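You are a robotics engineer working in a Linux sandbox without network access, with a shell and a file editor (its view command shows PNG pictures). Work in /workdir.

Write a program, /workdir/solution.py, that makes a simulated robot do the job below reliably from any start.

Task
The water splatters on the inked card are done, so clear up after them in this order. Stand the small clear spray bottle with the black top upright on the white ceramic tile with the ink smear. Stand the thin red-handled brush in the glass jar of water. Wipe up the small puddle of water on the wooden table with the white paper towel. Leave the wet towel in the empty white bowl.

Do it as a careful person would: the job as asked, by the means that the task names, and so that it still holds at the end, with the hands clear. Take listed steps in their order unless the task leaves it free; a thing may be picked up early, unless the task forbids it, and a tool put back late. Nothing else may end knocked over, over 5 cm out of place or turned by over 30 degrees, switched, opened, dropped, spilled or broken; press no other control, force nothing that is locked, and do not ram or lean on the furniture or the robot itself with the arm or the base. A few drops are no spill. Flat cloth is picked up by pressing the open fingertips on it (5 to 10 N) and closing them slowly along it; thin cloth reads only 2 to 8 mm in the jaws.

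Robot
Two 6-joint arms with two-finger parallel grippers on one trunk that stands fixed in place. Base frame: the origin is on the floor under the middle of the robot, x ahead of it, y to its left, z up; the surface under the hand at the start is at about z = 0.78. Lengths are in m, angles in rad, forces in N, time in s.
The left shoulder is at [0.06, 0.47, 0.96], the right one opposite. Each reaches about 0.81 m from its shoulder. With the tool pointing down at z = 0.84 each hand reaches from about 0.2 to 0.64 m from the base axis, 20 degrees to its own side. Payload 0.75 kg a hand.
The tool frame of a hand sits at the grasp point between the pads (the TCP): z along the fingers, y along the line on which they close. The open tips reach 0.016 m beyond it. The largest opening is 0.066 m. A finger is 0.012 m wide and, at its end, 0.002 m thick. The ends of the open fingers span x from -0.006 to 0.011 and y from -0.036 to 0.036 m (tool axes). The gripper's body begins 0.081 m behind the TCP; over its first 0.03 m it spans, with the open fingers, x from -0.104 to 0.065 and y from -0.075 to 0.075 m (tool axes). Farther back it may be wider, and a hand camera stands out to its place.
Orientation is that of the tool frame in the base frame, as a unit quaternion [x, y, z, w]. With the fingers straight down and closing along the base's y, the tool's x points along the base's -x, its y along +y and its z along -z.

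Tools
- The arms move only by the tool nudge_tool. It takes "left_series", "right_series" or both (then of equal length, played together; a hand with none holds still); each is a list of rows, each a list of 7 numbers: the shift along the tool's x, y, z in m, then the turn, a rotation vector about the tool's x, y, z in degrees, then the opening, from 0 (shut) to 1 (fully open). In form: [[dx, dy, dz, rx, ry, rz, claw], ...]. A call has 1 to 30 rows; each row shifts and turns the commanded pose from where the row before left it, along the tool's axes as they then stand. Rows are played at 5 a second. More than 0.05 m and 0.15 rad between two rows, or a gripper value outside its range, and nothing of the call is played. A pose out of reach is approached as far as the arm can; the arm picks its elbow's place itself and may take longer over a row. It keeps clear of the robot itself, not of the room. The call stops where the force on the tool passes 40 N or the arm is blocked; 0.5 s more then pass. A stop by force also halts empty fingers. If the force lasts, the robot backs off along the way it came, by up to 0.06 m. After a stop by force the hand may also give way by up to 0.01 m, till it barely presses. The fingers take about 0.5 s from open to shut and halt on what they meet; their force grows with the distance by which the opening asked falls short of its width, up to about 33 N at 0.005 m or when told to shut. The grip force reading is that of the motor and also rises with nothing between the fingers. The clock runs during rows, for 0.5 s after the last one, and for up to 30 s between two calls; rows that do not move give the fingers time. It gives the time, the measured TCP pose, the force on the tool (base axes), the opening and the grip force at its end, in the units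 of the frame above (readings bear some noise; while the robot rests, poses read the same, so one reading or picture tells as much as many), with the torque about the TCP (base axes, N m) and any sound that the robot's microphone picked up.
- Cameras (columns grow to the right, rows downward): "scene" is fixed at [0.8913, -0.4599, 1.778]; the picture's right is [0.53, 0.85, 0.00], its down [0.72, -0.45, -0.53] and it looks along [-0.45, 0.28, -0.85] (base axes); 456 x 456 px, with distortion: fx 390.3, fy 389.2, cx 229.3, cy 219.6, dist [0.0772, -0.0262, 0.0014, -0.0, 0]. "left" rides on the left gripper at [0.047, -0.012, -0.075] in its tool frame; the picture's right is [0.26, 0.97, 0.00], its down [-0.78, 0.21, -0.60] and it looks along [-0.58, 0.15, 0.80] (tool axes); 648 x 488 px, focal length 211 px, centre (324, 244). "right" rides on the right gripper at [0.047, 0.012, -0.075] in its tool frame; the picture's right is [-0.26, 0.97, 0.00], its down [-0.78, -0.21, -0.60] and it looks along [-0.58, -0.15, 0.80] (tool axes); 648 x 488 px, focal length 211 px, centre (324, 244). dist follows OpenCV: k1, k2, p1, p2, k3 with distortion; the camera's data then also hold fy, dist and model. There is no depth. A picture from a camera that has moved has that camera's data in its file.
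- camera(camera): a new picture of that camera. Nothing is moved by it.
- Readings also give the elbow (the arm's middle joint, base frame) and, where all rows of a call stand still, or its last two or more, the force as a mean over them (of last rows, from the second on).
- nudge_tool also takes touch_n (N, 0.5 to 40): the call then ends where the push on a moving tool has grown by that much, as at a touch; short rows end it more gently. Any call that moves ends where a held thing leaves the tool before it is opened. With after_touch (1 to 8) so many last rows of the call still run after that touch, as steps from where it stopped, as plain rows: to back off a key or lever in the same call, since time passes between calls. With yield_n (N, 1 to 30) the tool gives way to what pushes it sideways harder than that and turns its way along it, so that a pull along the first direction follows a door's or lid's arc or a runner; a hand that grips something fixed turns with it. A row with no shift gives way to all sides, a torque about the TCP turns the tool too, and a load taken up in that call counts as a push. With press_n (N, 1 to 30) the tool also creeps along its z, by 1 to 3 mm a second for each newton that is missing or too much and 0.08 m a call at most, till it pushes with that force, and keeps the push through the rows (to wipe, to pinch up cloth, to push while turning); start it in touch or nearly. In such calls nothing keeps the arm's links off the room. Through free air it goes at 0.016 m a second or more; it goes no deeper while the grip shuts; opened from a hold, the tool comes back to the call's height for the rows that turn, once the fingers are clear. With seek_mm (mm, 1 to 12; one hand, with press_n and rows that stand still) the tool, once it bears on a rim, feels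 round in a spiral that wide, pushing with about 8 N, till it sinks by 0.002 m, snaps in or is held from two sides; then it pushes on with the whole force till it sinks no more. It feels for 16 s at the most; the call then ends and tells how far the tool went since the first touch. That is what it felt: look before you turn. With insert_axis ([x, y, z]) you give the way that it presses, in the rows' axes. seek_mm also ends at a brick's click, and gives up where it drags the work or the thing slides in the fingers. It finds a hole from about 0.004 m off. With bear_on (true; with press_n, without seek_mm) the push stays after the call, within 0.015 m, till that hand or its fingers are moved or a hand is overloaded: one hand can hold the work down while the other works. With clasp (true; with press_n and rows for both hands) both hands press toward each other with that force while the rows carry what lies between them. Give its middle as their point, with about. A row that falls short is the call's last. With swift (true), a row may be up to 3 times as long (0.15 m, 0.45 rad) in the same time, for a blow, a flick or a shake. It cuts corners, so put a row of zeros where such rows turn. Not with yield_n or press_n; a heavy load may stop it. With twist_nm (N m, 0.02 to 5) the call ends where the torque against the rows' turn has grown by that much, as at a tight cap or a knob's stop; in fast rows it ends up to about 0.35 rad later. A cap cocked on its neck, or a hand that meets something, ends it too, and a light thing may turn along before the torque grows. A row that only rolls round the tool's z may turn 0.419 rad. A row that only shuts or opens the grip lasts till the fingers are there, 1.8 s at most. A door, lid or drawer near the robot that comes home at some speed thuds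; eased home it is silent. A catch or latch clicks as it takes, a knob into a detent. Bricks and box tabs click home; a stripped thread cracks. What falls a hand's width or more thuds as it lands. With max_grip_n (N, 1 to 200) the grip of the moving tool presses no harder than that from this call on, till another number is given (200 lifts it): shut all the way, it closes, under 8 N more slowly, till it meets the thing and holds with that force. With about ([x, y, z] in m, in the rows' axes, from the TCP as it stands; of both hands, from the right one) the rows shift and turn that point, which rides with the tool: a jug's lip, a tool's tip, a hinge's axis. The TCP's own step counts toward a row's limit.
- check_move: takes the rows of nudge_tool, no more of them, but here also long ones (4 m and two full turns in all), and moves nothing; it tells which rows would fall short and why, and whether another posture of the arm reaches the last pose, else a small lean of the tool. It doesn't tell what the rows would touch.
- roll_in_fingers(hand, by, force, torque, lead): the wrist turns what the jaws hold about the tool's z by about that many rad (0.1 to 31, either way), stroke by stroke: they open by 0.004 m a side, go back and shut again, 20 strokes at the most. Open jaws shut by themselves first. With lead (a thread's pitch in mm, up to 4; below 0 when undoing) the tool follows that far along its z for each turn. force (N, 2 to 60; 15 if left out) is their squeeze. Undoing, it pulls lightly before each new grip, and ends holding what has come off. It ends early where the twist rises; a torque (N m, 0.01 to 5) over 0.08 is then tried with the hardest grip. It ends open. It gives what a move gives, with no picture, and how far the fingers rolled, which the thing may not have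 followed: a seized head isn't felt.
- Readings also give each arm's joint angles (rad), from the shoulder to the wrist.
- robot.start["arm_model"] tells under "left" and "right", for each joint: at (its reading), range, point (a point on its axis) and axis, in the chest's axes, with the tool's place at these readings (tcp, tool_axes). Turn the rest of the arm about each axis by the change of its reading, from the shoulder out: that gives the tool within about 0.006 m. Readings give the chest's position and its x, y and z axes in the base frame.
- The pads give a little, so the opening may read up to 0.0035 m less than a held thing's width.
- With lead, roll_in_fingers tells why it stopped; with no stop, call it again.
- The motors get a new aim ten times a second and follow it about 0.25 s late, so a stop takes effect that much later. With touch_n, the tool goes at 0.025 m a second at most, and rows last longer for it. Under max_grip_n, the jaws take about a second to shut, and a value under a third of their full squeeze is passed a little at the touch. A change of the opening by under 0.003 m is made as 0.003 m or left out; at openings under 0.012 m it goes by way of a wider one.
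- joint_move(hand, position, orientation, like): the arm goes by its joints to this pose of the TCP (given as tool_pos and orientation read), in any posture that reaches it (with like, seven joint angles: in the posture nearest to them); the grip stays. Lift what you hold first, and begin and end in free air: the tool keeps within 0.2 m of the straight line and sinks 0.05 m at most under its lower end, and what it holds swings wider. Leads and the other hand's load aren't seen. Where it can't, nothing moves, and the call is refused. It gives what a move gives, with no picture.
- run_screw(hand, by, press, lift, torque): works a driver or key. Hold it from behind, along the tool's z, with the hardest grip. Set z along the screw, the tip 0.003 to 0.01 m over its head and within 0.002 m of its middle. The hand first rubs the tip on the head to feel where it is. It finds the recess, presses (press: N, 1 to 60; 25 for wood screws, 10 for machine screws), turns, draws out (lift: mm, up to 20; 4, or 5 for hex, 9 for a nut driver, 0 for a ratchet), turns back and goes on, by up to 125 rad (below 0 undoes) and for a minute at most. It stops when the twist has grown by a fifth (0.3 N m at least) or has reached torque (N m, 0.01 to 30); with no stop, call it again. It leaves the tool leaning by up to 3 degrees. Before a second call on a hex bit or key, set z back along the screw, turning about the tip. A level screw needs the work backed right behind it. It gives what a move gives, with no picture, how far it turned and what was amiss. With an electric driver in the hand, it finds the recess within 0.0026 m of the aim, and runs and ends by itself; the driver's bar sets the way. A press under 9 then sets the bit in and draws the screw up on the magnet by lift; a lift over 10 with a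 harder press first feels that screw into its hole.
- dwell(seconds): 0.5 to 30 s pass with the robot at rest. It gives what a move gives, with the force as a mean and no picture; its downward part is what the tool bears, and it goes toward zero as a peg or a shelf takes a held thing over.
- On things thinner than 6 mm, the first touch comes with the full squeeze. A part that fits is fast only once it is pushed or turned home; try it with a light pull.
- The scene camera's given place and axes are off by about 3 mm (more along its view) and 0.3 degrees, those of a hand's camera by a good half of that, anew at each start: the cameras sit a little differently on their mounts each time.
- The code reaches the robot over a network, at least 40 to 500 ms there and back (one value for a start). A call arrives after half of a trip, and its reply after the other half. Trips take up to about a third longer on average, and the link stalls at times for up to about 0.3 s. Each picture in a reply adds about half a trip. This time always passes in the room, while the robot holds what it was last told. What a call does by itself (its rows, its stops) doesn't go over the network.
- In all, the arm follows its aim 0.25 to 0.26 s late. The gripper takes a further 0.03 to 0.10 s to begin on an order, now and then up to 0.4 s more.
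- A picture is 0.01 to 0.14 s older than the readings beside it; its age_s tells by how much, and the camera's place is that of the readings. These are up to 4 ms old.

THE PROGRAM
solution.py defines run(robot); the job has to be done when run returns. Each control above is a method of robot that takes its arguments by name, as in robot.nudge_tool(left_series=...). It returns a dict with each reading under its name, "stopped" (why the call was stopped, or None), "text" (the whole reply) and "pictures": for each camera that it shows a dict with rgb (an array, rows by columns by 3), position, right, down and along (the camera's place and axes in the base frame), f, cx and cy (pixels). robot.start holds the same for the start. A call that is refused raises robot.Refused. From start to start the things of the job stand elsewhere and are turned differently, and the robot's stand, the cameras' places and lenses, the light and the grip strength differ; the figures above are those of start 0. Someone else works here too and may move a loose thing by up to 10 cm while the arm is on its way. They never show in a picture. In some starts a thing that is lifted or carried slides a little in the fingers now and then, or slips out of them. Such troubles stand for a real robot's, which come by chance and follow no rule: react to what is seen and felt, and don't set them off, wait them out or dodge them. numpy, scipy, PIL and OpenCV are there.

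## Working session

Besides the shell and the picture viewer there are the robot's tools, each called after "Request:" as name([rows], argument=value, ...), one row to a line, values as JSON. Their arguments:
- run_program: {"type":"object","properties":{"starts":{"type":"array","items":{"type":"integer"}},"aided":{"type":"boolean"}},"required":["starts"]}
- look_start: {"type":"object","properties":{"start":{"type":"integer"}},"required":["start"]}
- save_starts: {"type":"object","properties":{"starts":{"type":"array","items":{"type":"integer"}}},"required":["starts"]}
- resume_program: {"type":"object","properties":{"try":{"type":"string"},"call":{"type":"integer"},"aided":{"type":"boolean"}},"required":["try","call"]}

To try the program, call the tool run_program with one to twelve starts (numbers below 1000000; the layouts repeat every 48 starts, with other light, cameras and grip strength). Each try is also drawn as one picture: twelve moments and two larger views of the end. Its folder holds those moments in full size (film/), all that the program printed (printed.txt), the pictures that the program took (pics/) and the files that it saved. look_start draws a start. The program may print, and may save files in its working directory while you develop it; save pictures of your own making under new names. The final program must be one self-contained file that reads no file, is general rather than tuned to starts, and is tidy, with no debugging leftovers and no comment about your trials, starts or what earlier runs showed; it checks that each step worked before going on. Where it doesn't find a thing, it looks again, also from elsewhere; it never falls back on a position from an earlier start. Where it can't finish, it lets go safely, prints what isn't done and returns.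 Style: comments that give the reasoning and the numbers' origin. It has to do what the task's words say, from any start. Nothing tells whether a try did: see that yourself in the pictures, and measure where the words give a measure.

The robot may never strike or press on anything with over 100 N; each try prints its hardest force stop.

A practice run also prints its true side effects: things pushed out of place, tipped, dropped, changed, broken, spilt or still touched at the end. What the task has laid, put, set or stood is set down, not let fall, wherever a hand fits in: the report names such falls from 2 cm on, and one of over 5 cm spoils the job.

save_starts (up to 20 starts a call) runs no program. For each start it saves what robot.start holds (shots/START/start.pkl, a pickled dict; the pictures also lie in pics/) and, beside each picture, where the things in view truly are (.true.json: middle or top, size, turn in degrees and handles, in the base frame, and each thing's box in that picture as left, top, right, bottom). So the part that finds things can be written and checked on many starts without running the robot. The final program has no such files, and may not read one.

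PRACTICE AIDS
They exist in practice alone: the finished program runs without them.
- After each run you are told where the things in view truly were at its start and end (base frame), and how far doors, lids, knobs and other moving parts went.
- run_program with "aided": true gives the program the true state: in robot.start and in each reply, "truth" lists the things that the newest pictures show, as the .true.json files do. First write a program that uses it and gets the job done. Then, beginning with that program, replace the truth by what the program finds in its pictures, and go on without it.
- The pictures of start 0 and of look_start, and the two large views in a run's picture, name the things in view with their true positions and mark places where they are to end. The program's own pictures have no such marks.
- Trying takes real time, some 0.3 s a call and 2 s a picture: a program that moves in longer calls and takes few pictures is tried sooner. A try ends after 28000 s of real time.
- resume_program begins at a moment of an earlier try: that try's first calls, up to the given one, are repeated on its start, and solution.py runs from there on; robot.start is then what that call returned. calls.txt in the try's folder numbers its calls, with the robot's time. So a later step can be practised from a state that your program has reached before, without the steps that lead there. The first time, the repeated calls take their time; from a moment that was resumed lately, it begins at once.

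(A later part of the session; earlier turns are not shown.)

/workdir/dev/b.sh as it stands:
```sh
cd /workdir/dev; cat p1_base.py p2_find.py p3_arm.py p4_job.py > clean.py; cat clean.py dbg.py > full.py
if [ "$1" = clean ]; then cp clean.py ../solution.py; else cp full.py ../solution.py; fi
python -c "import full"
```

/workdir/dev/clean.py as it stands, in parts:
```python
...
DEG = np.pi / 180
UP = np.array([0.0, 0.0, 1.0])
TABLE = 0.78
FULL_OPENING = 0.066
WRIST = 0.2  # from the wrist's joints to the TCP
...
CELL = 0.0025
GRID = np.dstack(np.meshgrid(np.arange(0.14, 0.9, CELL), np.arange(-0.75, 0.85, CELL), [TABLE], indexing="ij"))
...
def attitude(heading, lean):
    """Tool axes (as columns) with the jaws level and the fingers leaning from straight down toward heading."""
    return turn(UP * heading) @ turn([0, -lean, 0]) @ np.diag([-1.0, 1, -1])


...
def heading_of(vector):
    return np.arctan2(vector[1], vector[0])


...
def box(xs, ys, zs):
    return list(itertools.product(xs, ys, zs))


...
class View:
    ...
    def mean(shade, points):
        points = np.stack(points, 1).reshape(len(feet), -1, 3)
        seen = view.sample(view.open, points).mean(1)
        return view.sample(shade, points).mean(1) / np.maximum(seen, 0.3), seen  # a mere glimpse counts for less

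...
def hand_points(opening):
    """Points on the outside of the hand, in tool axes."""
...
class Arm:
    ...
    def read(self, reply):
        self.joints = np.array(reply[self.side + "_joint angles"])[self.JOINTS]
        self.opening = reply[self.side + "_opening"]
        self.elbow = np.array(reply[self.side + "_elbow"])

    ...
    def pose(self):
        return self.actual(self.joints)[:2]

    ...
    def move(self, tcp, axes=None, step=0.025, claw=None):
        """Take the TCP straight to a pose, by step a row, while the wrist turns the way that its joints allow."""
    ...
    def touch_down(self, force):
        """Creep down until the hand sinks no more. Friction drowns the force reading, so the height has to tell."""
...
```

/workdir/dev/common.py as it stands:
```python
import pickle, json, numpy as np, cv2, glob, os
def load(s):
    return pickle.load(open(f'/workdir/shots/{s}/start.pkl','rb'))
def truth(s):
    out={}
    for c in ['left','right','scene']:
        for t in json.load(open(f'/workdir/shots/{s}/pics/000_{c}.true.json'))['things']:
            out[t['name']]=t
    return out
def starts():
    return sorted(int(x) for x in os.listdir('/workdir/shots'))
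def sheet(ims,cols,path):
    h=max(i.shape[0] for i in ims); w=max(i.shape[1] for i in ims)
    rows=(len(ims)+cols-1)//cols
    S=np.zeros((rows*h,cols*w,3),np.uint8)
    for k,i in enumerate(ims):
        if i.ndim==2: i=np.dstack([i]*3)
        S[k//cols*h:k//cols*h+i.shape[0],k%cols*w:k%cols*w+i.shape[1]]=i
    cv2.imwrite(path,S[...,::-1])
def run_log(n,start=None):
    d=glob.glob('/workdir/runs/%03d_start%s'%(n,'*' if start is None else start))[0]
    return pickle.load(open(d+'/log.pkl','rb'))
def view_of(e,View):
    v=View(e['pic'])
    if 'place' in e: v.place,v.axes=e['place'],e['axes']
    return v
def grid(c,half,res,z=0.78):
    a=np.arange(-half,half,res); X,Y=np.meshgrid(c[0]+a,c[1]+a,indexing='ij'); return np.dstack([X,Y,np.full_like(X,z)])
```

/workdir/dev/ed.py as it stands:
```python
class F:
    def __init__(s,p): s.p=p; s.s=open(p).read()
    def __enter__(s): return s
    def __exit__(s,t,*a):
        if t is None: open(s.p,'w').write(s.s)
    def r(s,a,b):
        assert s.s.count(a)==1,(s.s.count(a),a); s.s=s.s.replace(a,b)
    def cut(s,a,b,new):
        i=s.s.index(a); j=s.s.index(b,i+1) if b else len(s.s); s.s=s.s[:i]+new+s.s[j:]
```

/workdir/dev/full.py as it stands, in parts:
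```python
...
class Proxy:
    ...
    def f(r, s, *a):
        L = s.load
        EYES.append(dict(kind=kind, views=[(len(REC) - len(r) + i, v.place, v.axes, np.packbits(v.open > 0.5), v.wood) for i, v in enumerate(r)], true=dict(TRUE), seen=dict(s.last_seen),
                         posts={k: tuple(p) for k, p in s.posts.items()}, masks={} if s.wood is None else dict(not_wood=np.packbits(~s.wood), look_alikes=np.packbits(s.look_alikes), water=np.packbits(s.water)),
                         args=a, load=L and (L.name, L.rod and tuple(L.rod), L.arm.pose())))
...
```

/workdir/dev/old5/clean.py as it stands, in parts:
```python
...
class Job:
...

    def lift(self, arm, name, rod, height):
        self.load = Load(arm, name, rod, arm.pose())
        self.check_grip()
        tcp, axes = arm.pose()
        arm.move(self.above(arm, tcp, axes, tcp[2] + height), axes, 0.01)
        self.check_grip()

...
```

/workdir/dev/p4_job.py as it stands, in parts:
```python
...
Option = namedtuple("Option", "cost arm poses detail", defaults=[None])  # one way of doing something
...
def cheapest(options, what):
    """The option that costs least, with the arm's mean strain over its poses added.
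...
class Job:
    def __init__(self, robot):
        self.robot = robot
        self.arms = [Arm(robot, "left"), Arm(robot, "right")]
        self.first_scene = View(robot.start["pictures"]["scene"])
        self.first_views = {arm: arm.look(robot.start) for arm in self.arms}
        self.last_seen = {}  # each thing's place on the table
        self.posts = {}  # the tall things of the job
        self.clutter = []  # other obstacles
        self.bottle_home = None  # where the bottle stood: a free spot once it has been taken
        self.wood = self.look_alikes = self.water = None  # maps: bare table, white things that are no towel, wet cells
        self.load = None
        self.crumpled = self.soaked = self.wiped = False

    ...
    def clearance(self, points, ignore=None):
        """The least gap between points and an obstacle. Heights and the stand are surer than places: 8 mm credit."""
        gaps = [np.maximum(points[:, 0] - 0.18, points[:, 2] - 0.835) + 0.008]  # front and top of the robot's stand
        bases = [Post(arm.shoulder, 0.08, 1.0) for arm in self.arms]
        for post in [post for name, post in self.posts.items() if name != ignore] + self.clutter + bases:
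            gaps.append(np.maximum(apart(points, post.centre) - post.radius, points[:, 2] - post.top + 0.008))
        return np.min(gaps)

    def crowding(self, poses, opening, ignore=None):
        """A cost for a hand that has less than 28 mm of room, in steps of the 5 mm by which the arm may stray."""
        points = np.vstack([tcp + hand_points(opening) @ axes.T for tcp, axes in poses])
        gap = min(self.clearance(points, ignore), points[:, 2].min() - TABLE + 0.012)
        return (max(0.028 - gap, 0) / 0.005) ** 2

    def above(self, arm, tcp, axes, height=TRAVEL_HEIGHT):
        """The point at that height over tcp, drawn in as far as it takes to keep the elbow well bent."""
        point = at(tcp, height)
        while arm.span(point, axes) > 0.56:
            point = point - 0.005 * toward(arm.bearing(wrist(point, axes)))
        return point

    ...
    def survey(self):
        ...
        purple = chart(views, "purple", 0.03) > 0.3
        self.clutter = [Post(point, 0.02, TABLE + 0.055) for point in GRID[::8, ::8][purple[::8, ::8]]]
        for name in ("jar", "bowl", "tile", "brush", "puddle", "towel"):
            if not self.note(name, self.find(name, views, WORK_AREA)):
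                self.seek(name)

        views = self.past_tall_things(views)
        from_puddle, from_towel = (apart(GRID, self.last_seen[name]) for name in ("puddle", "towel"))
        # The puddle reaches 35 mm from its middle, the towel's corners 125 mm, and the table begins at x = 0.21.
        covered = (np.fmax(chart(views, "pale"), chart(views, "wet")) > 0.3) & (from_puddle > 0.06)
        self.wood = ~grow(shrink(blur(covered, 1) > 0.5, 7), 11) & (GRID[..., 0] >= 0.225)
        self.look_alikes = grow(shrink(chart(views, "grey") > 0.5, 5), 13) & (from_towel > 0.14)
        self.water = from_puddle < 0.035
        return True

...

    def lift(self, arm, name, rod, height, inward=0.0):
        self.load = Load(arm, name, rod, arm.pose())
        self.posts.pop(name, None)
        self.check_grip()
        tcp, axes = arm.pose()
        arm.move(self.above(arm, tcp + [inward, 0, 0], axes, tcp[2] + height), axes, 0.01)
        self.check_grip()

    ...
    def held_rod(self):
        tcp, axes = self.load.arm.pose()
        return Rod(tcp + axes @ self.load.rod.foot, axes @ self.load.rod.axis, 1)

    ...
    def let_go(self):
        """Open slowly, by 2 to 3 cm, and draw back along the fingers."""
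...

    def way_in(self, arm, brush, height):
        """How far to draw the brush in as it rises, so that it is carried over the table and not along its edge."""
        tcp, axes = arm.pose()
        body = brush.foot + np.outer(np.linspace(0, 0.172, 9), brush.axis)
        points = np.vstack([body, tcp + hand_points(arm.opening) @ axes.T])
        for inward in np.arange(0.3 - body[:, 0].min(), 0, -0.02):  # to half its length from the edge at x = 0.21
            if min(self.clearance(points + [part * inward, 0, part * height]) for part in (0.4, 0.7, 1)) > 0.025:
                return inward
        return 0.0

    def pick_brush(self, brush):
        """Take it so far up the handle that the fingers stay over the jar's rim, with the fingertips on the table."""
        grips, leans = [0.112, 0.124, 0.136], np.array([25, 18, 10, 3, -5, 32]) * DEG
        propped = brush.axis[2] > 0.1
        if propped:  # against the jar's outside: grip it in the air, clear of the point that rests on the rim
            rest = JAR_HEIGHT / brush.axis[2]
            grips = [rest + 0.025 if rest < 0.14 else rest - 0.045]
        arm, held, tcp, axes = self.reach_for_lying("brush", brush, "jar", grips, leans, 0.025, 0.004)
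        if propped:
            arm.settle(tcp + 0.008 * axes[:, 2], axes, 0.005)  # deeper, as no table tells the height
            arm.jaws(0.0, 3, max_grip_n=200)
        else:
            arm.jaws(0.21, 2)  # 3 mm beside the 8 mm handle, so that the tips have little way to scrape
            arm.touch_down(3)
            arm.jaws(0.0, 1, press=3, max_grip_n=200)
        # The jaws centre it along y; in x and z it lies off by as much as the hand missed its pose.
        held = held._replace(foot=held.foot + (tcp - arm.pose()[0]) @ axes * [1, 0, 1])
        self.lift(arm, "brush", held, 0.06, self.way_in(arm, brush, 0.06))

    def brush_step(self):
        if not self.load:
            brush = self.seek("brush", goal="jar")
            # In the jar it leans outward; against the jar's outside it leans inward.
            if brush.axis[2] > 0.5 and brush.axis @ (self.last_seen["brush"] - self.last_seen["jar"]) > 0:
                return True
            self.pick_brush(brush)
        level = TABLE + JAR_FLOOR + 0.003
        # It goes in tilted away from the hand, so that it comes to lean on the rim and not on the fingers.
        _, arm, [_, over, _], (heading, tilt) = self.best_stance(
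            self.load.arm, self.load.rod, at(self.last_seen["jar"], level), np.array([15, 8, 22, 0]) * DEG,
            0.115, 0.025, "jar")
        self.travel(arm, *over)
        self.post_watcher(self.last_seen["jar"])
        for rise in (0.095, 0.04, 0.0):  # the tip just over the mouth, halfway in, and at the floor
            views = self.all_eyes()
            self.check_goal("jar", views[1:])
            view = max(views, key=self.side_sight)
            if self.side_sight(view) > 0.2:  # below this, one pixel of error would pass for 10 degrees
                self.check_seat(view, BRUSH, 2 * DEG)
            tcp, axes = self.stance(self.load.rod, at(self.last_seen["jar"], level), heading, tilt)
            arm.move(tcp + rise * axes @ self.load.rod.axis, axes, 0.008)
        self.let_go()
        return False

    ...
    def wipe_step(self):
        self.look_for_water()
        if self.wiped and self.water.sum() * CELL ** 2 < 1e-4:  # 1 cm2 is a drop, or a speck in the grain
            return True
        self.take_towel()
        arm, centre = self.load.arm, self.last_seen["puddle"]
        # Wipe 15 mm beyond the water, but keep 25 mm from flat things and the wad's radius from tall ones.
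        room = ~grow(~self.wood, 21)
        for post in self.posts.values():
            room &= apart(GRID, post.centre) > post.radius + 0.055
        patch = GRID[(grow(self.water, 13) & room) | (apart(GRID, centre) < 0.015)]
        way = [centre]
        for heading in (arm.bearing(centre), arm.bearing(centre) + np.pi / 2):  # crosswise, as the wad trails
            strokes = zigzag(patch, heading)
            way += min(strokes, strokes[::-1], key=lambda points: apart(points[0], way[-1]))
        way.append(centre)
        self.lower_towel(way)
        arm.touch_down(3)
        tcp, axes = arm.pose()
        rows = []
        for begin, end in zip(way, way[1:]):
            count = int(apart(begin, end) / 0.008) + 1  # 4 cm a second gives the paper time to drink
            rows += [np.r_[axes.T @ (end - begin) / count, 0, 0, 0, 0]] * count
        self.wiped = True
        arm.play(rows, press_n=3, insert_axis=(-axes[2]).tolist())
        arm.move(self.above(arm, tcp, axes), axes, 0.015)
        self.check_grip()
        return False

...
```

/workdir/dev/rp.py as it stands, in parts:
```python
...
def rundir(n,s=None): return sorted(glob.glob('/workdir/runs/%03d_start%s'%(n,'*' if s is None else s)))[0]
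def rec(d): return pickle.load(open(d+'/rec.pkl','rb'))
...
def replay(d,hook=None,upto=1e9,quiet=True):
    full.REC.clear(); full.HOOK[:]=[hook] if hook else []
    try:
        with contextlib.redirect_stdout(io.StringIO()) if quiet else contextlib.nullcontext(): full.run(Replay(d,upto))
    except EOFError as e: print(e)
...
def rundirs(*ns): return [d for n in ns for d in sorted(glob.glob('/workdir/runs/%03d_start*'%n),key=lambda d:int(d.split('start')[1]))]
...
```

Request:
run_program(starts=[196,202,163,165,166,168,169,170,172,173,174,175])

```text
start 196: the program ran to its end; ended at 395 s after 187 calls; force stops 0; side effects: none; picture: runs/025_start196/film.png
truly, at the start (base frame, m): mister bottle middle [0.42, 0.0, 0.831], turned -90.0 degrees; palette tile middle [0.671, -0.101, 0.783], turned 149.0 degrees; round brush middle [0.221, -0.312, 0.784], turned -92.0 degrees; water jar middle [0.476, -0.149, 0.823], turned 116.0 degrees; paper towel middle [0.62, 0.096, 0.784], its own corners [[0.525, 0.174, 0.785], [0.512, 0.037, 0.784], [0.716, 0.018, 0.785], [0.729, 0.155, 0.787]], 100% lying open; water dish middle [0.355, 0.509, 0.803], turned 66.0 degrees; spray button middle [0.42, 0.0, 0.904], slid to -0.0 (shut 0.0, open 0.006); spray top middle [0.42, 0.0, 0.843], turned -90.0 degrees
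truly, at the end (base frame, m): mister bottle middle [0.659, -0.09, 0.838], turned -87.0 degrees; palette tile middle [0.671, -0.101, 0.783], turned 149.0 degrees; round brush middle [0.495, -0.152, 0.859], turned 167.0 degrees; water jar middle [0.476, -0.149, 0.823], turned 116.0 degrees; paper towel middle [0.348, 0.495, 0.797], its own corners [[0.342, 0.568, 0.785], [0.322, 0.508, 0.843], [0.333, 0.466, 0.789], [0.347, 0.518, 0.785]], 22% lying open; water dish middle [0.355, 0.509, 0.803], turned 66.0 degrees
truly, parts that move: spray button slides from 0 (shut) to 6 (open) mm: -0 at the start, -0 to -0 on the way, -0 at the end; heat tool switch slides from 0 (shut) to 12 (open) mm: 0 at the start, 0 to 0 on the way, 0 at the end; embossing press lever turns from -18 (shut) to 0 (open) degrees: -18 at the start, -18 to -18 on the way, -18 at the end

start 202: the program ran to its end; ended at 393 s after 170 calls; force stops 0; side effects: none; picture: runs/025_start202/film.png
truly, at the start (base frame, m): mister bottle middle [0.42, 0.0, 0.831], turned -90.0 degrees; palette tile middle [0.655, -0.088, 0.783], turned 97.0 degrees; round brush middle [0.215, -0.172, 0.784], turned -91.0 degrees; water jar middle [0.387, -0.106, 0.823], turned -97.0 degrees; paper towel middle [0.62, 0.096, 0.784], its own corners [[0.525, 0.174, 0.785], [0.512, 0.037, 0.784], [0.716, 0.017, 0.785], [0.729, 0.154, 0.787]], 100% lying open; water dish middle [0.361, 0.373, 0.803], turned 28.0 degrees; spray button middle [0.42, 0.0, 0.904], slid to -0.0 (shut 0.0, open 0.006); spray top middle [0.42, 0.0, 0.843], turned -90.0 degrees
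truly, at the end (base frame, m): mister bottle middle [0.647, -0.086, 0.838], turned -49.0 degrees; palette tile middle [0.655, -0.088, 0.783], turned 97.0 degrees; round brush middle [0.405, -0.11, 0.859], turned 177.0 degrees; water jar middle [0.387, -0.106, 0.823], turned -97.0 degrees; paper towel middle [0.358, 0.369, 0.798], its own corners [[0.317, 0.314, 0.825], [0.41, 0.326, 0.808], [0.353, 0.437, 0.812], [0.329, 0.353, 0.785]], 25% lying open; water dish middle [0.361, 0.373, 0.803], turned 28.0 degrees
truly, parts that move: spray button slides from 0 (shut) to 6 (open) mm: -0 at the start, -0 to -0 on the way, -0 at the end; heat tool switch slides from 0 (shut) to 12 (open) mm: 0 at the start, 0 to 0 on the way, 0 at the end; embossing press lever turns from -18 (shut) to 0 (open) degrees: -18 at the start, -18 to -18 on the way, -18 at the end

start 163: the program ran to its end; ended at 364 s after 171 calls; force stops 0; side effects: none; picture: runs/025_start163/film.png
truly, at the start (base frame, m): mister bottle middle [0.42, 0.0, 0.831], turned -90.0 degrees; palette tile middle [0.683, -0.131, 0.783], turned 2.0 degrees; round brush middle [0.408, -0.289, 0.784], turned 110.0 degrees; water jar middle [0.47, -0.1, 0.823], turned 130.0 degrees; paper towel middle [0.62, 0.096, 0.784], its own corners [[0.525, 0.174, 0.785], [0.512, 0.037, 0.784], [0.716, 0.018, 0.785], [0.729, 0.155, 0.787]], 100% lying open; water dish middle [0.318, 0.356, 0.803], turned 170.0 degrees; spray button middle [0.42, 0.0, 0.904], slid to -0.0 (shut 0.0, open 0.006); spray top middle [0.42, 0.0, 0.843], turned -90.0 degrees
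truly, at the end (base frame, m): mister bottle middle [0.674, -0.128, 0.838], turned -78.0 degrees; palette tile middle [0.683, -0.131, 0.783], turned 2.0 degrees; round brush middle [0.472, -0.081, 0.859], turned -114.0 degrees; water jar middle [0.47, -0.1, 0.823], turned 130.0 degrees; paper towel middle [0.316, 0.365, 0.803], its own corners [[0.282, 0.306, 0.786], [0.364, 0.358, 0.791], [0.382, 0.403, 0.835], [0.3, 0.407, 0.785]], 28% lying open; water dish middle [0.318, 0.356, 0.803], turned 170.0 degrees
truly, parts that move: spray button slides from 0 (shut) to 6 (open) mm: -0 at the start, -0 to -0 on the way, -0 at the end; heat tool switch slides from 0 (shut) to 12 (open) mm: 0 at the start, 0 to 0 on the way, 0 at the end; embossing press lever turns from -18 (shut) to 0 (open) degrees: -18 at the start, -18 to -18 on the way, -18 at the end

start 165: the program ran to its end; ended at 367 s after 165 calls; force stops 0; side effects: none; picture: runs/025_start165/film.png
truly, at the start (base frame, m): mister bottle middle [0.42, 0.05, 0.831], turned -90.0 degrees; palette tile middle [0.635, -0.057, 0.783], turned -141.0 degrees; round brush middle [0.247, -0.15, 0.784], turned 55.0 degrees; water jar middle [0.37, -0.042, 0.823], turned 138.0 degrees; paper towel middle [0.62, 0.146, 0.784], its own corners [[0.525, 0.224, 0.785], [0.512, 0.087, 0.784], [0.716, 0.067, 0.785], [0.729, 0.204, 0.787]], 100% lying open; water dish middle [0.309, 0.449, 0.803], turned -124.0 degrees; spray button middle [0.42, 0.05, 0.904], slid to -0.0 (shut 0.0, open 0.006); spray top middle [0.42, 0.05, 0.843], turned -90.0 degrees; card offcut middle [0.566, 0.487, 0.783], its own corners [[0.579, 0.531, 0.783], [0.522, 0.475, 0.783], [0.554, 0.443, 0.783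], [0.61, 0.5, 0.783]], 100% lying open
truly, at the end (base frame, m): mister bottle middle [0.621, -0.054, 0.838], turned -12.0 degrees; palette tile middle [0.635, -0.057, 0.783], turned -141.0 degrees; round brush middle [0.389, -0.039, 0.859], turned -171.0 degrees; water jar middle [0.37, -0.042, 0.823], turned 138.0 degrees; paper towel middle [0.315, 0.435, 0.799], its own corners [[0.256, 0.414, 0.794], [0.357, 0.41, 0.786], [0.386, 0.453, 0.834], [0.296, 0.458, 0.798]], 26% lying open; water dish middle [0.309, 0.449, 0.803], turned -124.0 degrees
truly, parts that move: spray button slides from 0 (shut) to 6 (open) mm: -0 at the start, -0 to -0 on the way, -0 at the end; heat tool switch slides from 0 (shut) to 12 (open) mm: 0 at the start, 0 to 0 on the way, 0 at the end; embossing press lever turns from -18 (shut) to 0 (open) degrees: -18 at the start, -18 to -18 on the way, -18 at the end

start 166: the program ran to its end; ended at 348 s after 167 calls; force stops 0; side effects: none; picture: runs/025_start166/film.png
truly, at the start (base frame, m): mister bottle middle [0.42, -0.05, 0.831], turned -90.0 degrees; palette tile middle [0.711, -0.159, 0.783], turned 99.0 degrees; round brush middle [0.347, -0.432, 0.784], turned 122.0 degrees; water jar middle [0.411, -0.194, 0.823], turned -166.0 degrees; paper towel middle [0.62, 0.046, 0.784], its own corners [[0.525, 0.124, 0.785], [0.512, -0.013, 0.784], [0.716, -0.032, 0.785], [0.729, 0.105, 0.787]], 100% lying open; water dish middle [0.313, 0.341, 0.803], turned -140.0 degrees; spray button middle [0.42, -0.05, 0.904], slid to -0.0 (shut 0.0, open 0.006); spray top middle [0.42, -0.05, 0.843], turned -90.0 degrees; heat tool switch middle [0.65, -0.28, 0.834], slid to 0.0 (shut 0.0,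 open 0.012); heat tool middle [0.687, -0.28, 0.805], turned -90.0 degrees
truly, at the end (base frame, m): mister bottle middle [0.701, -0.16, 0.838], turned -90.0 degrees; palette tile middle [0.711, -0.159, 0.783], turned 99.0 degrees; round brush middle [0.43, -0.192, 0.859], turned -180.0 degrees; water jar middle [0.411, -0.194, 0.823], turned -166.0 degrees; paper towel middle [0.304, 0.324, 0.806], its own corners [[0.251, 0.275, 0.841], [0.354, 0.297, 0.785], [0.359, 0.322, 0.791], [0.277, 0.351, 0.785]], 23% lying open; water dish middle [0.313, 0.341, 0.803], turned -140.0 degrees
truly, parts that move: spray button slides from 0 (shut) to 6 (open) mm: -0 at the start, -0 to -0 on the way, -0 at the end; heat tool switch slides from 0 (shut) to 12 (open) mm: 0 at the start, 0 to 0 on the way, 0 at the end; embossing press lever turns from -18 (shut) to 0 (open) degrees: -18 at the start, -18 to -18 on the way, -18 at the end

start 168: the program ran to its end; ended at 404 s after 164 calls; force stops 0; side effects: none; picture: runs/025_start168/film.png
truly, at the start (base frame, m): mister bottle middle [0.42, -0.05, 0.831], turned -90.0 degrees; palette tile middle [0.723, -0.143, 0.783], turned -43.0 degrees; round brush middle [0.385, -0.411, 0.784], turned 165.0 degrees; water jar middle [0.417, -0.317, 0.823], turned -163.0 degrees; paper towel middle [0.62, 0.046, 0.784], its own corners [[0.525, 0.124, 0.785], [0.512, -0.013, 0.784], [0.716, -0.032, 0.785], [0.729, 0.105, 0.787]], 100% lying open; water dish middle [0.353, 0.456, 0.803], turned 75.0 degrees; spray button middle [0.42, -0.05, 0.904], slid to -0.0 (shut 0.0, open 0.006); spray top middle [0.42, -0.05, 0.843], turned -90.0 degrees; heat tool switch middle [0.65, -0.28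, 0.834], slid to 0.0 (shut 0.0, open 0.012); heat tool middle [0.687, -0.28, 0.805], turned -90.0 degrees
truly, at the end (base frame, m): mister bottle middle [0.715, -0.137, 0.838], turned -77.0 degrees; palette tile middle [0.723, -0.143, 0.783], turned -43.0 degrees; round brush middle [0.424, -0.3, 0.859], turned -112.0 degrees; water jar middle [0.417, -0.317, 0.823], turned -163.0 degrees; paper towel middle [0.35, 0.449, 0.799], its own corners [[0.283, 0.415, 0.835], [0.387, 0.407, 0.785], [0.385, 0.511, 0.785], [0.309, 0.451, 0.8]], 26% lying open; water dish middle [0.353, 0.456, 0.803], turned 75.0 degrees
truly, parts that move: spray button slides from 0 (shut) to 6 (open) mm: -0 at the start, -0 to -0 on the way, -0 at the end; heat tool switch slides from 0 (shut) to 12 (open) mm: 0 at the start, 0 to 0 on the way, 0 at the end; embossing press lever turns from -18 (shut) to 0 (open) degrees: -18 at the start, -18 to -18 on the way, -18 at the end

start 169: the program ran to its end; ended at 385 s after 168 calls; force stops 0; side effects: none; picture: runs/025_start169/film.png
truly, at the start (base frame, m): mister bottle middle [0.42, -0.2, 0.831], turned -90.0 degrees; palette tile middle [0.651, -0.299, 0.783], turned -3.0 degrees; round brush middle [0.302, -0.371, 0.784], turned 62.0 degrees; water jar middle [0.472, -0.27, 0.823], turned -176.0 degrees; paper towel middle [0.62, -0.104, 0.784], its own corners [[0.525, -0.026, 0.785], [0.512, -0.163, 0.784], [0.716, -0.183, 0.785], [0.729, -0.046, 0.787]], 100% lying open; water dish middle [0.36, 0.269, 0.803], turned 177.0 degrees; spray button middle [0.42, -0.2, 0.904], slid to -0.0 (shut 0.0, open 0.006); spray top middle [0.42, -0.2, 0.843], turned -90.0 degrees; card offcut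 middle [0.566, 0.237, 0.783], its own corners [[0.578, 0.281, 0.783], [0.522, 0.225, 0.783], [0.554, 0.193, 0.783], [0.61, 0.25, 0.783]], 100% lying open
truly, at the end (base frame, m): mister bottle middle [0.648, -0.292, 0.838], turned -86.0 degrees; palette tile middle [0.651, -0.299, 0.783], turned -3.0 degrees; round brush middle [0.488, -0.279, 0.859], turned 151.0 degrees; water jar middle [0.472, -0.27, 0.823], turned -176.0 degrees; paper towel middle [0.356, 0.264, 0.794], its own corners [[0.34, 0.287, 0.811], [0.346, 0.206, 0.797], [0.406, 0.227, 0.792], [0.398, 0.32, 0.785]], 32% lying open; water dish middle [0.36, 0.269, 0.803], turned 177.0 degrees
truly, parts that move: spray button slides from 0 (shut) to 6 (open) mm: -0 at the start, -0 to -0 on the way, -0 at the end; heat tool switch slides from 0 (shut) to 12 (open) mm: 0 at the start, 0 to 0 on the way, 0 at the end; embossing press lever turns from -18 (shut) to 0 (open) degrees: -18 at the start, -18 to -18 on the way, -18 at the end

start 170: the program ran to its end; ended at 349 s after 165 calls; force stops 0; side effects: none; picture: runs/025_start170/film.png
truly, at the start (base frame, m): mister bottle middle [0.42, -0.05, 0.831], turned -90.0 degrees; palette tile middle [0.613, -0.156, 0.783], turned 18.0 degrees; round brush middle [0.4, -0.167, 0.784], turned -141.0 degrees; water jar middle [0.429, -0.339, 0.823], turned 122.0 degrees; paper towel middle [0.62, 0.046, 0.784], its own corners [[0.525, 0.124, 0.785], [0.512, -0.013, 0.784], [0.716, -0.032, 0.785], [0.729, 0.105, 0.787]], 100% lying open; water dish middle [0.368, 0.372, 0.803], turned -67.0 degrees; spray button middle [0.42, -0.05, 0.904], slid to -0.0 (shut 0.0, open 0.006); spray top middle [0.42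, -0.05, 0.843], turned -90.0 degrees; heat tool switch middle [0.65, -0.28, 0.834], slid to 0.0 (shut 0.0, open 0.012); heat tool middle [0.687, -0.28, 0.805], turned -90.0 degrees
truly, at the end (base frame, m): mister bottle middle [0.602, -0.151, 0.838], turned -156.0 degrees; palette tile middle [0.613, -0.156, 0.783], turned 18.0 degrees; round brush middle [0.43, -0.32, 0.859], turned -102.0 degrees; water jar middle [0.429, -0.339, 0.823], turned 122.0 degrees; paper towel middle [0.361, 0.365, 0.798], its own corners [[0.316, 0.318, 0.834], [0.385, 0.334, 0.787], [0.393, 0.435, 0.81], [0.334, 0.399, 0.785]], 32% lying open; water dish middle [0.368, 0.372, 0.803], turned -67.0 degrees
truly, parts that move: spray button slides from 0 (shut) to 6 (open) mm: -0 at the start, -0 to -0 on the way, -0 at the end; heat tool switch slides from 0 (shut) to 12 (open) mm: 0 at the start, 0 to 0 on the way, 0 at the end; embossing press lever turns from -18 (shut) to 0 (open) degrees: -18 at the start, -18 to -18 on the way, -18 at the end

start 172: the program ran to its end; ended at 376 s after 169 calls; force stops 0; side effects: none; picture: runs/025_start172/film.png
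truly, at the start (base frame, m): mister bottle middle [0.42, 0.0, 0.831], turned -90.0 degrees; palette tile middle [0.735, -0.102, 0.783], turned -13.0 degrees; round brush middle [0.37, -0.372, 0.784], turned 52.0 degrees; water jar middle [0.406, -0.235, 0.823], turned -149.0 degrees; paper towel middle [0.62, 0.096, 0.784], its own corners [[0.525, 0.174, 0.785], [0.512, 0.037, 0.784], [0.716, 0.018, 0.785], [0.729, 0.155, 0.787]], 100% lying open; water dish middle [0.355, 0.434, 0.803], turned 165.0 degrees; spray button middle [0.42, 0.0, 0.904], slid to -0.0 (shut 0.0, open 0.006); spray top middle [0.42, 0.0, 0.843], turned -90.0 degrees; heat tool switch middle [0.65, -0.23, 0.834], slid to 0.0 (shut 0.0, open 0.012); heat tool middle [0.687, -0.23, 0.805], turned -90.0 degrees
truly, at the end (base frame, m): mister bottle middle [0.727, -0.115, 0.838], turned -78.0 degrees; palette tile middle [0.735, -0.102, 0.783], turned -13.0 degrees; round brush middle [0.424, -0.242, 0.859], turned 163.0 degrees; water jar middle [0.406, -0.235, 0.823], turned -148.0 degrees; paper towel middle [0.357, 0.415, 0.797], its own corners [[0.325, 0.375, 0.807], [0.409, 0.393, 0.808], [0.392, 0.454, 0.786], [0.311, 0.433, 0.787]], 23% lying open; water dish middle [0.355, 0.434, 0.803], turned 165.0 degrees
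truly, parts that move: spray button slides from 0 (shut) to 6 (open) mm: -0 at the start, -0 to -0 on the way, -0 at the end; heat tool switch slides from 0 (shut) to 12 (open) mm: 0 at the start, 0 to 0 on the way, 0 at the end; embossing press lever turns from -18 (shut) to 0 (open) degrees: -18 at the start, -18 to -18 on the way, -18 at the end

start 173: the program ran to its end; ended at 344 s after 168 calls; force stops 0; side effects: none; picture: runs/025_start173/film.png
truly, at the start (base frame, m): mister bottle middle [0.42, 0.0, 0.831], turned -90.0 degrees; palette tile middle [0.653, -0.094, 0.783], turned 45.0 degrees; round brush middle [0.255, -0.135, 0.784], turned 60.0 degrees; water jar middle [0.44, -0.135, 0.823], turned -42.0 degrees; paper towel middle [0.62, 0.096, 0.784], its own corners [[0.525, 0.174, 0.785], [0.512, 0.037, 0.784], [0.716, 0.017, 0.785], [0.729, 0.154, 0.787]], 100% lying open; water dish middle [0.282, 0.375, 0.803], turned 78.0 degrees; spray button middle [0.42, 0.0, 0.904], slid to -0.0 (shut 0.0, open 0.006); spray top middle [0.42, 0.0, 0.843], turned -90.0 degrees
truly, at the end (base frame, m): mister bottle middle [0.649, -0.087, 0.838], turned -82.0 degrees; palette tile middle [0.653, -0.094, 0.783], turned 45.0 degrees; round brush middle [0.439, -0.116, 0.859], turned -93.0 degrees; water jar middle [0.44, -0.135, 0.823], turned -42.0 degrees; paper towel middle [0.282, 0.371, 0.796], its own corners [[0.231, 0.337, 0.812], [0.305, 0.347, 0.785], [0.329, 0.407, 0.803], [0.26, 0.431, 0.792]], 33% lying open; water dish middle [0.282, 0.375, 0.803], turned 78.0 degrees
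truly, parts that move: spray button slides from 0 (shut) to 6 (open) mm: -0 at the start, -0 to -0 on the way, -0 at the end; heat tool switch slides from 0 (shut) to 12 (open) mm: 0 at the start, 0 to 0 on the way, 0 at the end; embossing press lever turns from -18 (shut) to 0 (open) degrees: -18 at the start, -18 to -18 on the way, -18 at the end

start 174: the program ran to its end; ended at 385 s after 185 calls; force stops 0; side effects: none; picture: runs/025_start174/film.png
truly, at the start (base frame, m): mister bottle middle [0.42, -0.05, 0.831], turned -90.0 degrees; palette tile middle [0.727, -0.164, 0.783], turned 159.0 degrees; round brush middle [0.319, -0.308, 0.784], turned 68.0 degrees; water jar middle [0.42, -0.286, 0.823], turned -52.0 degrees; paper towel middle [0.62, 0.046, 0.784], its own corners [[0.525, 0.124, 0.785], [0.512, -0.013, 0.784], [0.716, -0.032, 0.785], [0.729, 0.105, 0.787]], 100% lying open; water dish middle [0.337, 0.417, 0.803], turned 128.0 degrees; spray button middle [0.42, -0.05, 0.904], slid to -0.0 (shut 0.0, open 0.006); spray top middle [0.42, -0.05, 0.843], turned -90.0 degrees; heat tool switch middle [0.65, -0.28, 0.834], slid to 0.0 (shut 0.0, open 0.012); card offcut middle [0.566, 0.387, 0.783], its own corners [[0.578, 0.431, 0.783], [0.522, 0.375, 0.783], [0.554, 0.343, 0.783], [0.61, 0.4, 0.783]], 100% lying open; heat tool middle [0.687, -0.28, 0.805], turned -90.0 degrees
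truly, at the end (base frame, m): mister bottle middle [0.723, -0.165, 0.838], turned -56.0 degrees; palette tile middle [0.727, -0.164, 0.783], turned 159.0 degrees; round brush middle [0.437, -0.294, 0.859], turned 157.0 degrees; water jar middle [0.42, -0.286, 0.823], turned -52.0 degrees; paper towel middle [0.331, 0.404, 0.799], its own corners [[0.306, 0.352, 0.826], [0.37, 0.372, 0.81], [0.391, 0.45, 0.796], [0.309, 0.4, 0.817]], 22% lying open; water dish middle [0.337, 0.417, 0.803], turned 128.0 degrees
truly, parts that move: spray button slides from 0 (shut) to 6 (open) mm: -0 at the start, -0 to -0 on the way, -0 at the end; heat tool switch slides from 0 (shut) to 12 (open) mm: 0 at the start, 0 to 0 on the way, 0 at the end; embossing press lever turns from -18 (shut) to 0 (open) degrees: -18 at the start, -18 to -18 on the way, -18 at the end

start 175: the program ran to its end; ended at 366 s after 166 calls; force stops 0; side effects: none; picture: runs/025_start175/film.png
truly, at the start (base frame, m): mister bottle middle [0.42, -0.2, 0.831], turned -90.0 degrees; palette tile middle [0.712, -0.297, 0.783], turned -11.0 degrees; round brush middle [0.238, -0.434, 0.784], turned 108.0 degrees; water jar middle [0.42, -0.385, 0.823], turned -82.0 degrees; paper towel middle [0.62, -0.104, 0.784], its own corners [[0.525, -0.026, 0.785], [0.512, -0.163, 0.784], [0.716, -0.182, 0.785], [0.729, -0.045, 0.787]], 100% lying open; water dish middle [0.4, 0.132, 0.803], turned 168.0 degrees; spray button middle [0.42, -0.2, 0.904], slid to -0.0 (shut 0.0, open 0.006); spray top middle [0.42, -0.2, 0.843], turned -90.0 degrees; card offcut middle [0.566, 0.237, 0.783], its own corners [[0.578, 0.281, 0.783], [0.522, 0.225, 0.783], [0.554, 0.193,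 0.783], [0.61, 0.25, 0.783]], 100% lying open
truly, at the end (base frame, m): mister bottle middle [0.708, -0.295, 0.838], turned -76.0 degrees; palette tile middle [0.712, -0.297, 0.783], turned -11.0 degrees; round brush middle [0.437, -0.392, 0.859], turned 155.0 degrees; water jar middle [0.42, -0.385, 0.823], turned -82.0 degrees; paper towel middle [0.407, 0.121, 0.798], its own corners [[0.354, 0.139, 0.788], [0.395, 0.054, 0.834], [0.464, 0.096, 0.83], [0.42, 0.188, 0.789]], 36% lying open; water dish middle [0.4, 0.132, 0.803], turned 168.0 degrees
truly, parts that move: spray button slides from 0 (shut) to 6 (open) mm: -0 at the start, -0 to -0 on the way, -0 at the end; heat tool switch slides from 0 (shut) to 12 (open) mm: 0 at the start, 0 to 0 on the way, 0 at the end; embossing press lever turns from -18 (shut) to 0 (open) degrees: -18 at the start, -18 to -18 on the way, -18 at the end
```

```bash
cd /workdir/dev; cat > tr.sh <<'E'
for d in /workdir/runs/$(printf %03d $1)_*; do echo ${d##*start} $(grep -E "Trouble|Not done|Traceback" $d/printed.txt | cut -c1-70 | sort | uniq -c | tr '\n' '|'); done
E
sh tr.sh 25; for s in 196 202; do grep -A2 "'press': 3, 'max" ../runs/025_start$s/printed.txt | cut -c1-90; done
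```

```text
163
165
166
168
169
170
172
173
174 1 Trouble: the brush is no longer where it was|
175
196 1 Trouble: stopped in row 10 (right hand): the held thing left the tool;|
202
#65 140s r jaws (0.0, 1) {'press': 3, 'max_grip_n': 200} [ 0.231 -0.294  0.803] q[ 0.8  0.
#66 143s r move [ 0.32  -0.294  0.863] err [-18  -6 -11] 0.8 lean 34 q[ 0.7  0.5  1.8 -0. 
Trouble: stopped in row 10 (right hand): the held thing left the tool; the commanded pose 
--
#85 174s r jaws (0.0, 1) {'press': 3, 'max_grip_n': 200} [ 0.266 -0.302  0.801] q[ 0.8  0.
#86 176s r move [ 0.318 -0.302  0.861] err [ 5 -1  3] 0.5 lean 18 q[ 0.7  0.3  2.  -0.2  1
#87 178s r move [ 0.323 -0.304  1.02 ] err [-3  0 -2]  lean 18 q[ 0.7  0.   1.7 -0.2  1.7 
#69 160s r jaws (0.0, 1) {'press': 3, 'max_grip_n': 200} [ 0.228 -0.147  0.794] q[ 1.1  0.
#70 162s r move [ 0.23  -0.147  0.854] err [ 0  0 -1] 0.5 lean 24 q[ 1.1  0.5  1.7  0.1  1
#71 164s r move [ 0.23  -0.147  1.02 ] err [ 1 -2  0]  lean 24 q[ 1.   0.3  1.4  0.1  1.9 
```

```bash
cd /workdir/dev; cat > s5.py <<'E'
from rp import *
out=[]
for d in rundirs(13,14,15,16,21,24,25,26,27,28):
    try: R=rec(d)
    except Exception: continue
    for j,r in enumerate(R):
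        if r[1].get('max_grip_n')==200 and r[1].get('press_n')==3:
            side='left' if 'left_series' in r[1] else 'right'; o=[]
            for q in R[j:]:
                if side+'_series' in q[1]:
                    if q[1][side+'_series'][-1][6]>0: break
                    o.append(q[2][side+'_opening']*1e3)
            out.append((abs(np.arcsin(r[1]['insert_axis'][1])/DEG),d.split('/')[-1].replace('start',''),o[0],o[-1]))
out.sort(reverse=True)
print(len(out),'grasps;',sum(o[0]>4 for o in out),'tilted')
for o in out:
    if o[0]>4 or o[3]<1: print('tilt %.0f %s %.1f -> %.1f'%o)
E
python s5.py; python - <<'E'
from rp import *
def way(s,arm,brush,height):
    tcp,axes=arm.pose(); body=brush.foot+np.outer(np.linspace(0,0.172,9),brush.axis); pts=np.vstack([body,tcp+hand_points(arm.opening)@axes.T])
    for inward in np.arange(0.3-body[:,0].min(),0,-0.02):
        print(round(inward,3),[[round(s.clearance(pts+[p*inward,0,p*height],ig),3) for p in (0,0.4,0.7,1)] for ig in (None,'jar')],file=sys.stderr)
    raise EOFError
Job.way_in=way; replay(rundir(25,202))
E
```

```text
65 grasps; 39 tilted
tilt 24 014_21 0.0 -> 0.0
tilt 24 014_21 0.0 -> 0.0
tilt 24 025_165 6.6 -> 6.6
tilt 24 015_21 6.6 -> 6.6
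tilt 23 025_196 6.6 -> 0.0
tilt 16 013_6 7.6 -> 7.4
tilt 16 016_29 6.7 -> 6.7
tilt 16 016_44 6.8 -> 6.8
tilt 16 024_148 6.7 -> 6.7
tilt 16 025_173 6.6 -> 6.6
tilt 16 024_154 6.8 -> 0.0
tilt 16 014_23 7.3 -> 7.3
tilt 16 016_32 6.6 -> 6.6
tilt 16 024_150 6.7 -> 6.7
tilt 16 014_10 7.2 -> 7.6
tilt 16 025_202 6.6 -> 6.6
tilt 16 016_41 6.6 -> 6.6
tilt 15 016_40 6.5 -> 6.5
tilt 8 016_30 7.2 -> 7.2
tilt 8 024_160 6.5 -> 6.5
tilt 8 024_151 6.5 -> 6.5
tilt 8 015_24 6.6 -> 6.6
tilt 8 016_11 6.8 -> 6.7
tilt 8 013_0 7.4 -> 7.4
tilt 8 014_16 7.3 -> 7.3
tilt 8 014_13 6.7 -> 6.7
tilt 8 014_7 7.4 -> 7.7
tilt 8 016_37 6.6 -> 6.6
tilt 8 025_172 6.9 -> 6.9
tilt 8 025_168 6.5 -> 6.5
tilt 8 025_174 6.6 -> 6.6
tilt 8 016_31 6.6 -> 6.6
tilt 8 025_169 6.5 -> 6.5
tilt 8 015_11 6.7 -> 6.7
tilt 8 014_11 7.4 -> 7.4
tilt 8 013_4 7.3 -> 7.3
tilt 8 013_3 7.0 -> 7.0
tilt 8 016_39 6.5 -> 6.5
tilt 7 024_147 6.6 -> 6.6
tilt 0 014_8 7.3 -> 0.0
0.082 [[np.float64(0.031), np.float64(0.007), np.float64(0.014), np.float64(0.012)], [np.float64(0.032), np.float64(0.063), np.float64(0.087), np.float64(0.106)]]
0.062 [[np.float64(0.031), np.float64(0.015), np.float64(0.014), np.float64(0.029)], [np.float64(0.032), np.float64(0.056), np.float64(0.075), np.float64(0.093)]]
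0.042 [[np.float64(0.031), np.float64(0.021), np.float64(0.014), np.float64(0.032)], [np.float64(0.032), np.float64(0.048), np.float64(0.061), np.float64(0.073)]]
0.022 [[np.float64(0.031), np.float64(0.026), np.float64(0.024), np.float64(0.032)], [np.float64(0.032), np.float64(0.04), np.float64(0.047), np.float64(0.061)]]
0.002 [[np.float64(0.031), np.float64(0.031), np.float64(0.035), np.float64(0.039)], [np.float64(0.032), np.float64(0.032), np.float64(0.041), np.float64(0.042)]]
```

```bash
cd /workdir/dev; mkdir -p old6; cp p?_*.py clean.py old6/; python - <<'E'
from ed import F
with F('p4_job.py') as f:
    f.r("    def lift(self, arm, name, rod, height, inward=0.0):\n","    def lift(self, arm, name, rod, height):\n")
    f.r("self.above(arm, tcp + [inward, 0, 0], axes, tcp[2] + height)","self.above(arm, tcp, axes, tcp[2] + height)")
    f.cut('    def way_in(self','    def pick_brush(self','')
    f.r("self.crumpled = self.soaked = self.wiped = False","self.drawn_clear = self.crumpled = self.soaked = self.wiped = False")
    f.r('''        self.lift(arm, "brush", held, 0.06, self.way_in(arm, brush, 0.06))
''','''        # Jaws tilted by over 12 degrees reach less than 2 mm past the handle's middle, and within 5 cm of the table's
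        # edge a slip would end on the floor. Neither is a grasp to carry it high with.
        risky = abs(axes[2, 1]) > np.sin(12 * DEG) or self.last_seen["brush"][0] < TABLE_EDGE + 0.05
        if risky and not propped and not self.drawn_clear:
            self.lift(arm, "brush", held, 0.008)
            self.draw_brush_clear()
        else:
            self.lift(arm, "brush", held, 0.06)

    def draw_brush_clear(self):
        """Move it just over the table to bare wood with room for a square grasp, half its length from the edge."""
        arm, brush = self.load.arm, self.held_rod()
        (tcp, axes), square = arm.pose(), attitude(heading_of(brush.axis), -25 * DEG)
        body = brush.foot + np.outer(np.linspace(0, 0.172, 9), brush.axis)
        options = []
        for shift in np.array(box(*[np.linspace(-0.1, 0.1, 11)] * 2, [0])):
            way = np.outer([0.25, 0.5, 0.75, 1], shift)
            rows, columns, _ = ((body + shift - GRID[0, 0]) / CELL).T
            covered = 1 - ndimage.map_coordinates(self.wood, [rows, columns], order=0).mean()
            drawbacks = [np.linalg.norm(shift) / 0.08, covered / 0.2,
                         (TABLE_EDGE + 0.086 - body[4, 0] - shift[0]) / 0.015,
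                         (0.02 - self.clearance(np.vstack(body + way[:, None]))) / 0.005]
            cost = ((np.maximum(drawbacks, 0) ** 2).sum() + self.crowding([(tcp + step, axes) for step in way], 0.025)
                    + self.crowding([(tcp + shift, square)], 0.025) / 3)  # the next grasp can still dodge a little
            options.append(Option(cost, arm, [(tcp + shift, axes)]))
        arm.move(*cheapest(options, "draw the brush clear").poses[0], step=0.008)
        self.drawn_clear = True
        arm.touch_down(2)
        self.let_go()
''')
    f.r('''            self.pick_brush(brush)
''','''            self.pick_brush(brush)
            if not self.load:  # laid down for a better grasp
                return False
''')
    f.r('''        # The puddle reaches 35 mm from its middle, the towel's corners 125 mm, and the table begins at x = 0.21.
''','''        # The puddle reaches 35 mm from its middle, and the towel's corners 125 mm.
''')
    f.r("(GRID[..., 0] >= 0.225)","(GRID[..., 0] > TABLE_EDGE + 0.014)")
with F('p1_base.py') as f:
    f.r("TABLE = 0.78\n","TABLE, TABLE_EDGE = 0.78, 0.21  # z of its top, x of its near edge\n")
E
awk 'length>120{print FILENAME": "FNR}' p?_*.py; sh b.sh; cat > s6.py <<'E'
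from rp import *
old=full.cheapest
def ch(o,what):
    o=list(o); r=old(o,what)
    if 'clear' in what:
        print(D[-12:],'cost %.1f'%r.cost,'from',r.arm.pose()[0],'shift',r.poses[0][0]-r.arm.pose()[0],'stay %.1f'%o[60].cost,file=sys.stderr); raise EOFError
    return r
full.cheapest=ch
for n,s in [a.split(':') for a in sys.argv[1:]]:
    D=rundir(int(n),s); replay(D,upto=80)
E
(python s6.py 25:202 25:196 25:165 & python s6.py 25:173 25:175 24:150; wait) 2>&1 | grep -v '^$'
```

```text
025_start173 cost 0.0 from [ 0.333 -0.16   0.854] shift [0. 0. 0.] stay 0.0
025_start202 cost 1.5 from [ 0.23  -0.147  0.853] shift [ 0.06 -0.04  0.  ] stay 23.8
025_start175 cost 0.0 from [ 0.338 -0.469  0.855] shift [0. 0. 0.] stay 0.0
024_start150 cost 0.0 from [ 0.344 -0.125  0.854] shift [0. 0. 0.] stay 0.0
025_start165 cost 0.5 from [ 0.238 -0.187  0.858] shift [ 0.04 -0.02  0.  ] stay 11.1
diverged at 81
```

```bash
cd /workdir; ls; ls dev | head -100; wc -l dev/p?_*.py; cat dev/b.sh; cat dev/tr.sh
```

```text
dev
pics
runs
shots
solution.py
start0
a.png
b.sh
c1.py
c2.py
cache.py
cal.pkl
clean.py
common.py
core.py
dbg.py
e1.py
e2.py
e3.py
e4.py
ed.py
endp.py
ends.py
eyes
f1.py
full.py
geo.py
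h1.py
h2.py
inj.py
inj1.py
inj2.py
inj3.py
lg.sh
lib0.py
m1.py
m2.py
m3.py
m4.py
map.png
mk.py
old
old3
old4
old5
old6
p1_base.py
p2_find.py
p3_arm.py
p4_job.py
r1.py
reg.py
rp.py
s1.py
s2.py
s3.py
s4.py
s5.py
s6.py
show.py
sm.sh
t1.py
t2.py
t3.py
t4.py
t5.py
t6.py
t7.py
t8.py
tf.py
tr.sh
v1.py
w1.py
w2.py
w3.py
w4.py
w5.py
w6.py
w7.out
w7.py
water12.pkl
  256 dev/p1_base.py
  286 dev/p2_find.py
  251 dev/p3_arm.py
  747 dev/p4_job.py
 1540 total
cd /workdir/dev; cat p1_base.py p2_find.py p3_arm.py p4_job.py > clean.py; cat clean.py dbg.py > full.py
if [ "$1" = clean ]; then cp clean.py ../solution.py; else cp full.py ../solution.py; fi
python -c "import full"
for d in /workdir/runs/$(printf %03d $1)_*; do echo ${d##*start} $(grep -E "Trouble|Not done|Traceback" $d/printed.txt | cut -c1-70 | sort | uniq -c | tr '\n' '|'); done
```

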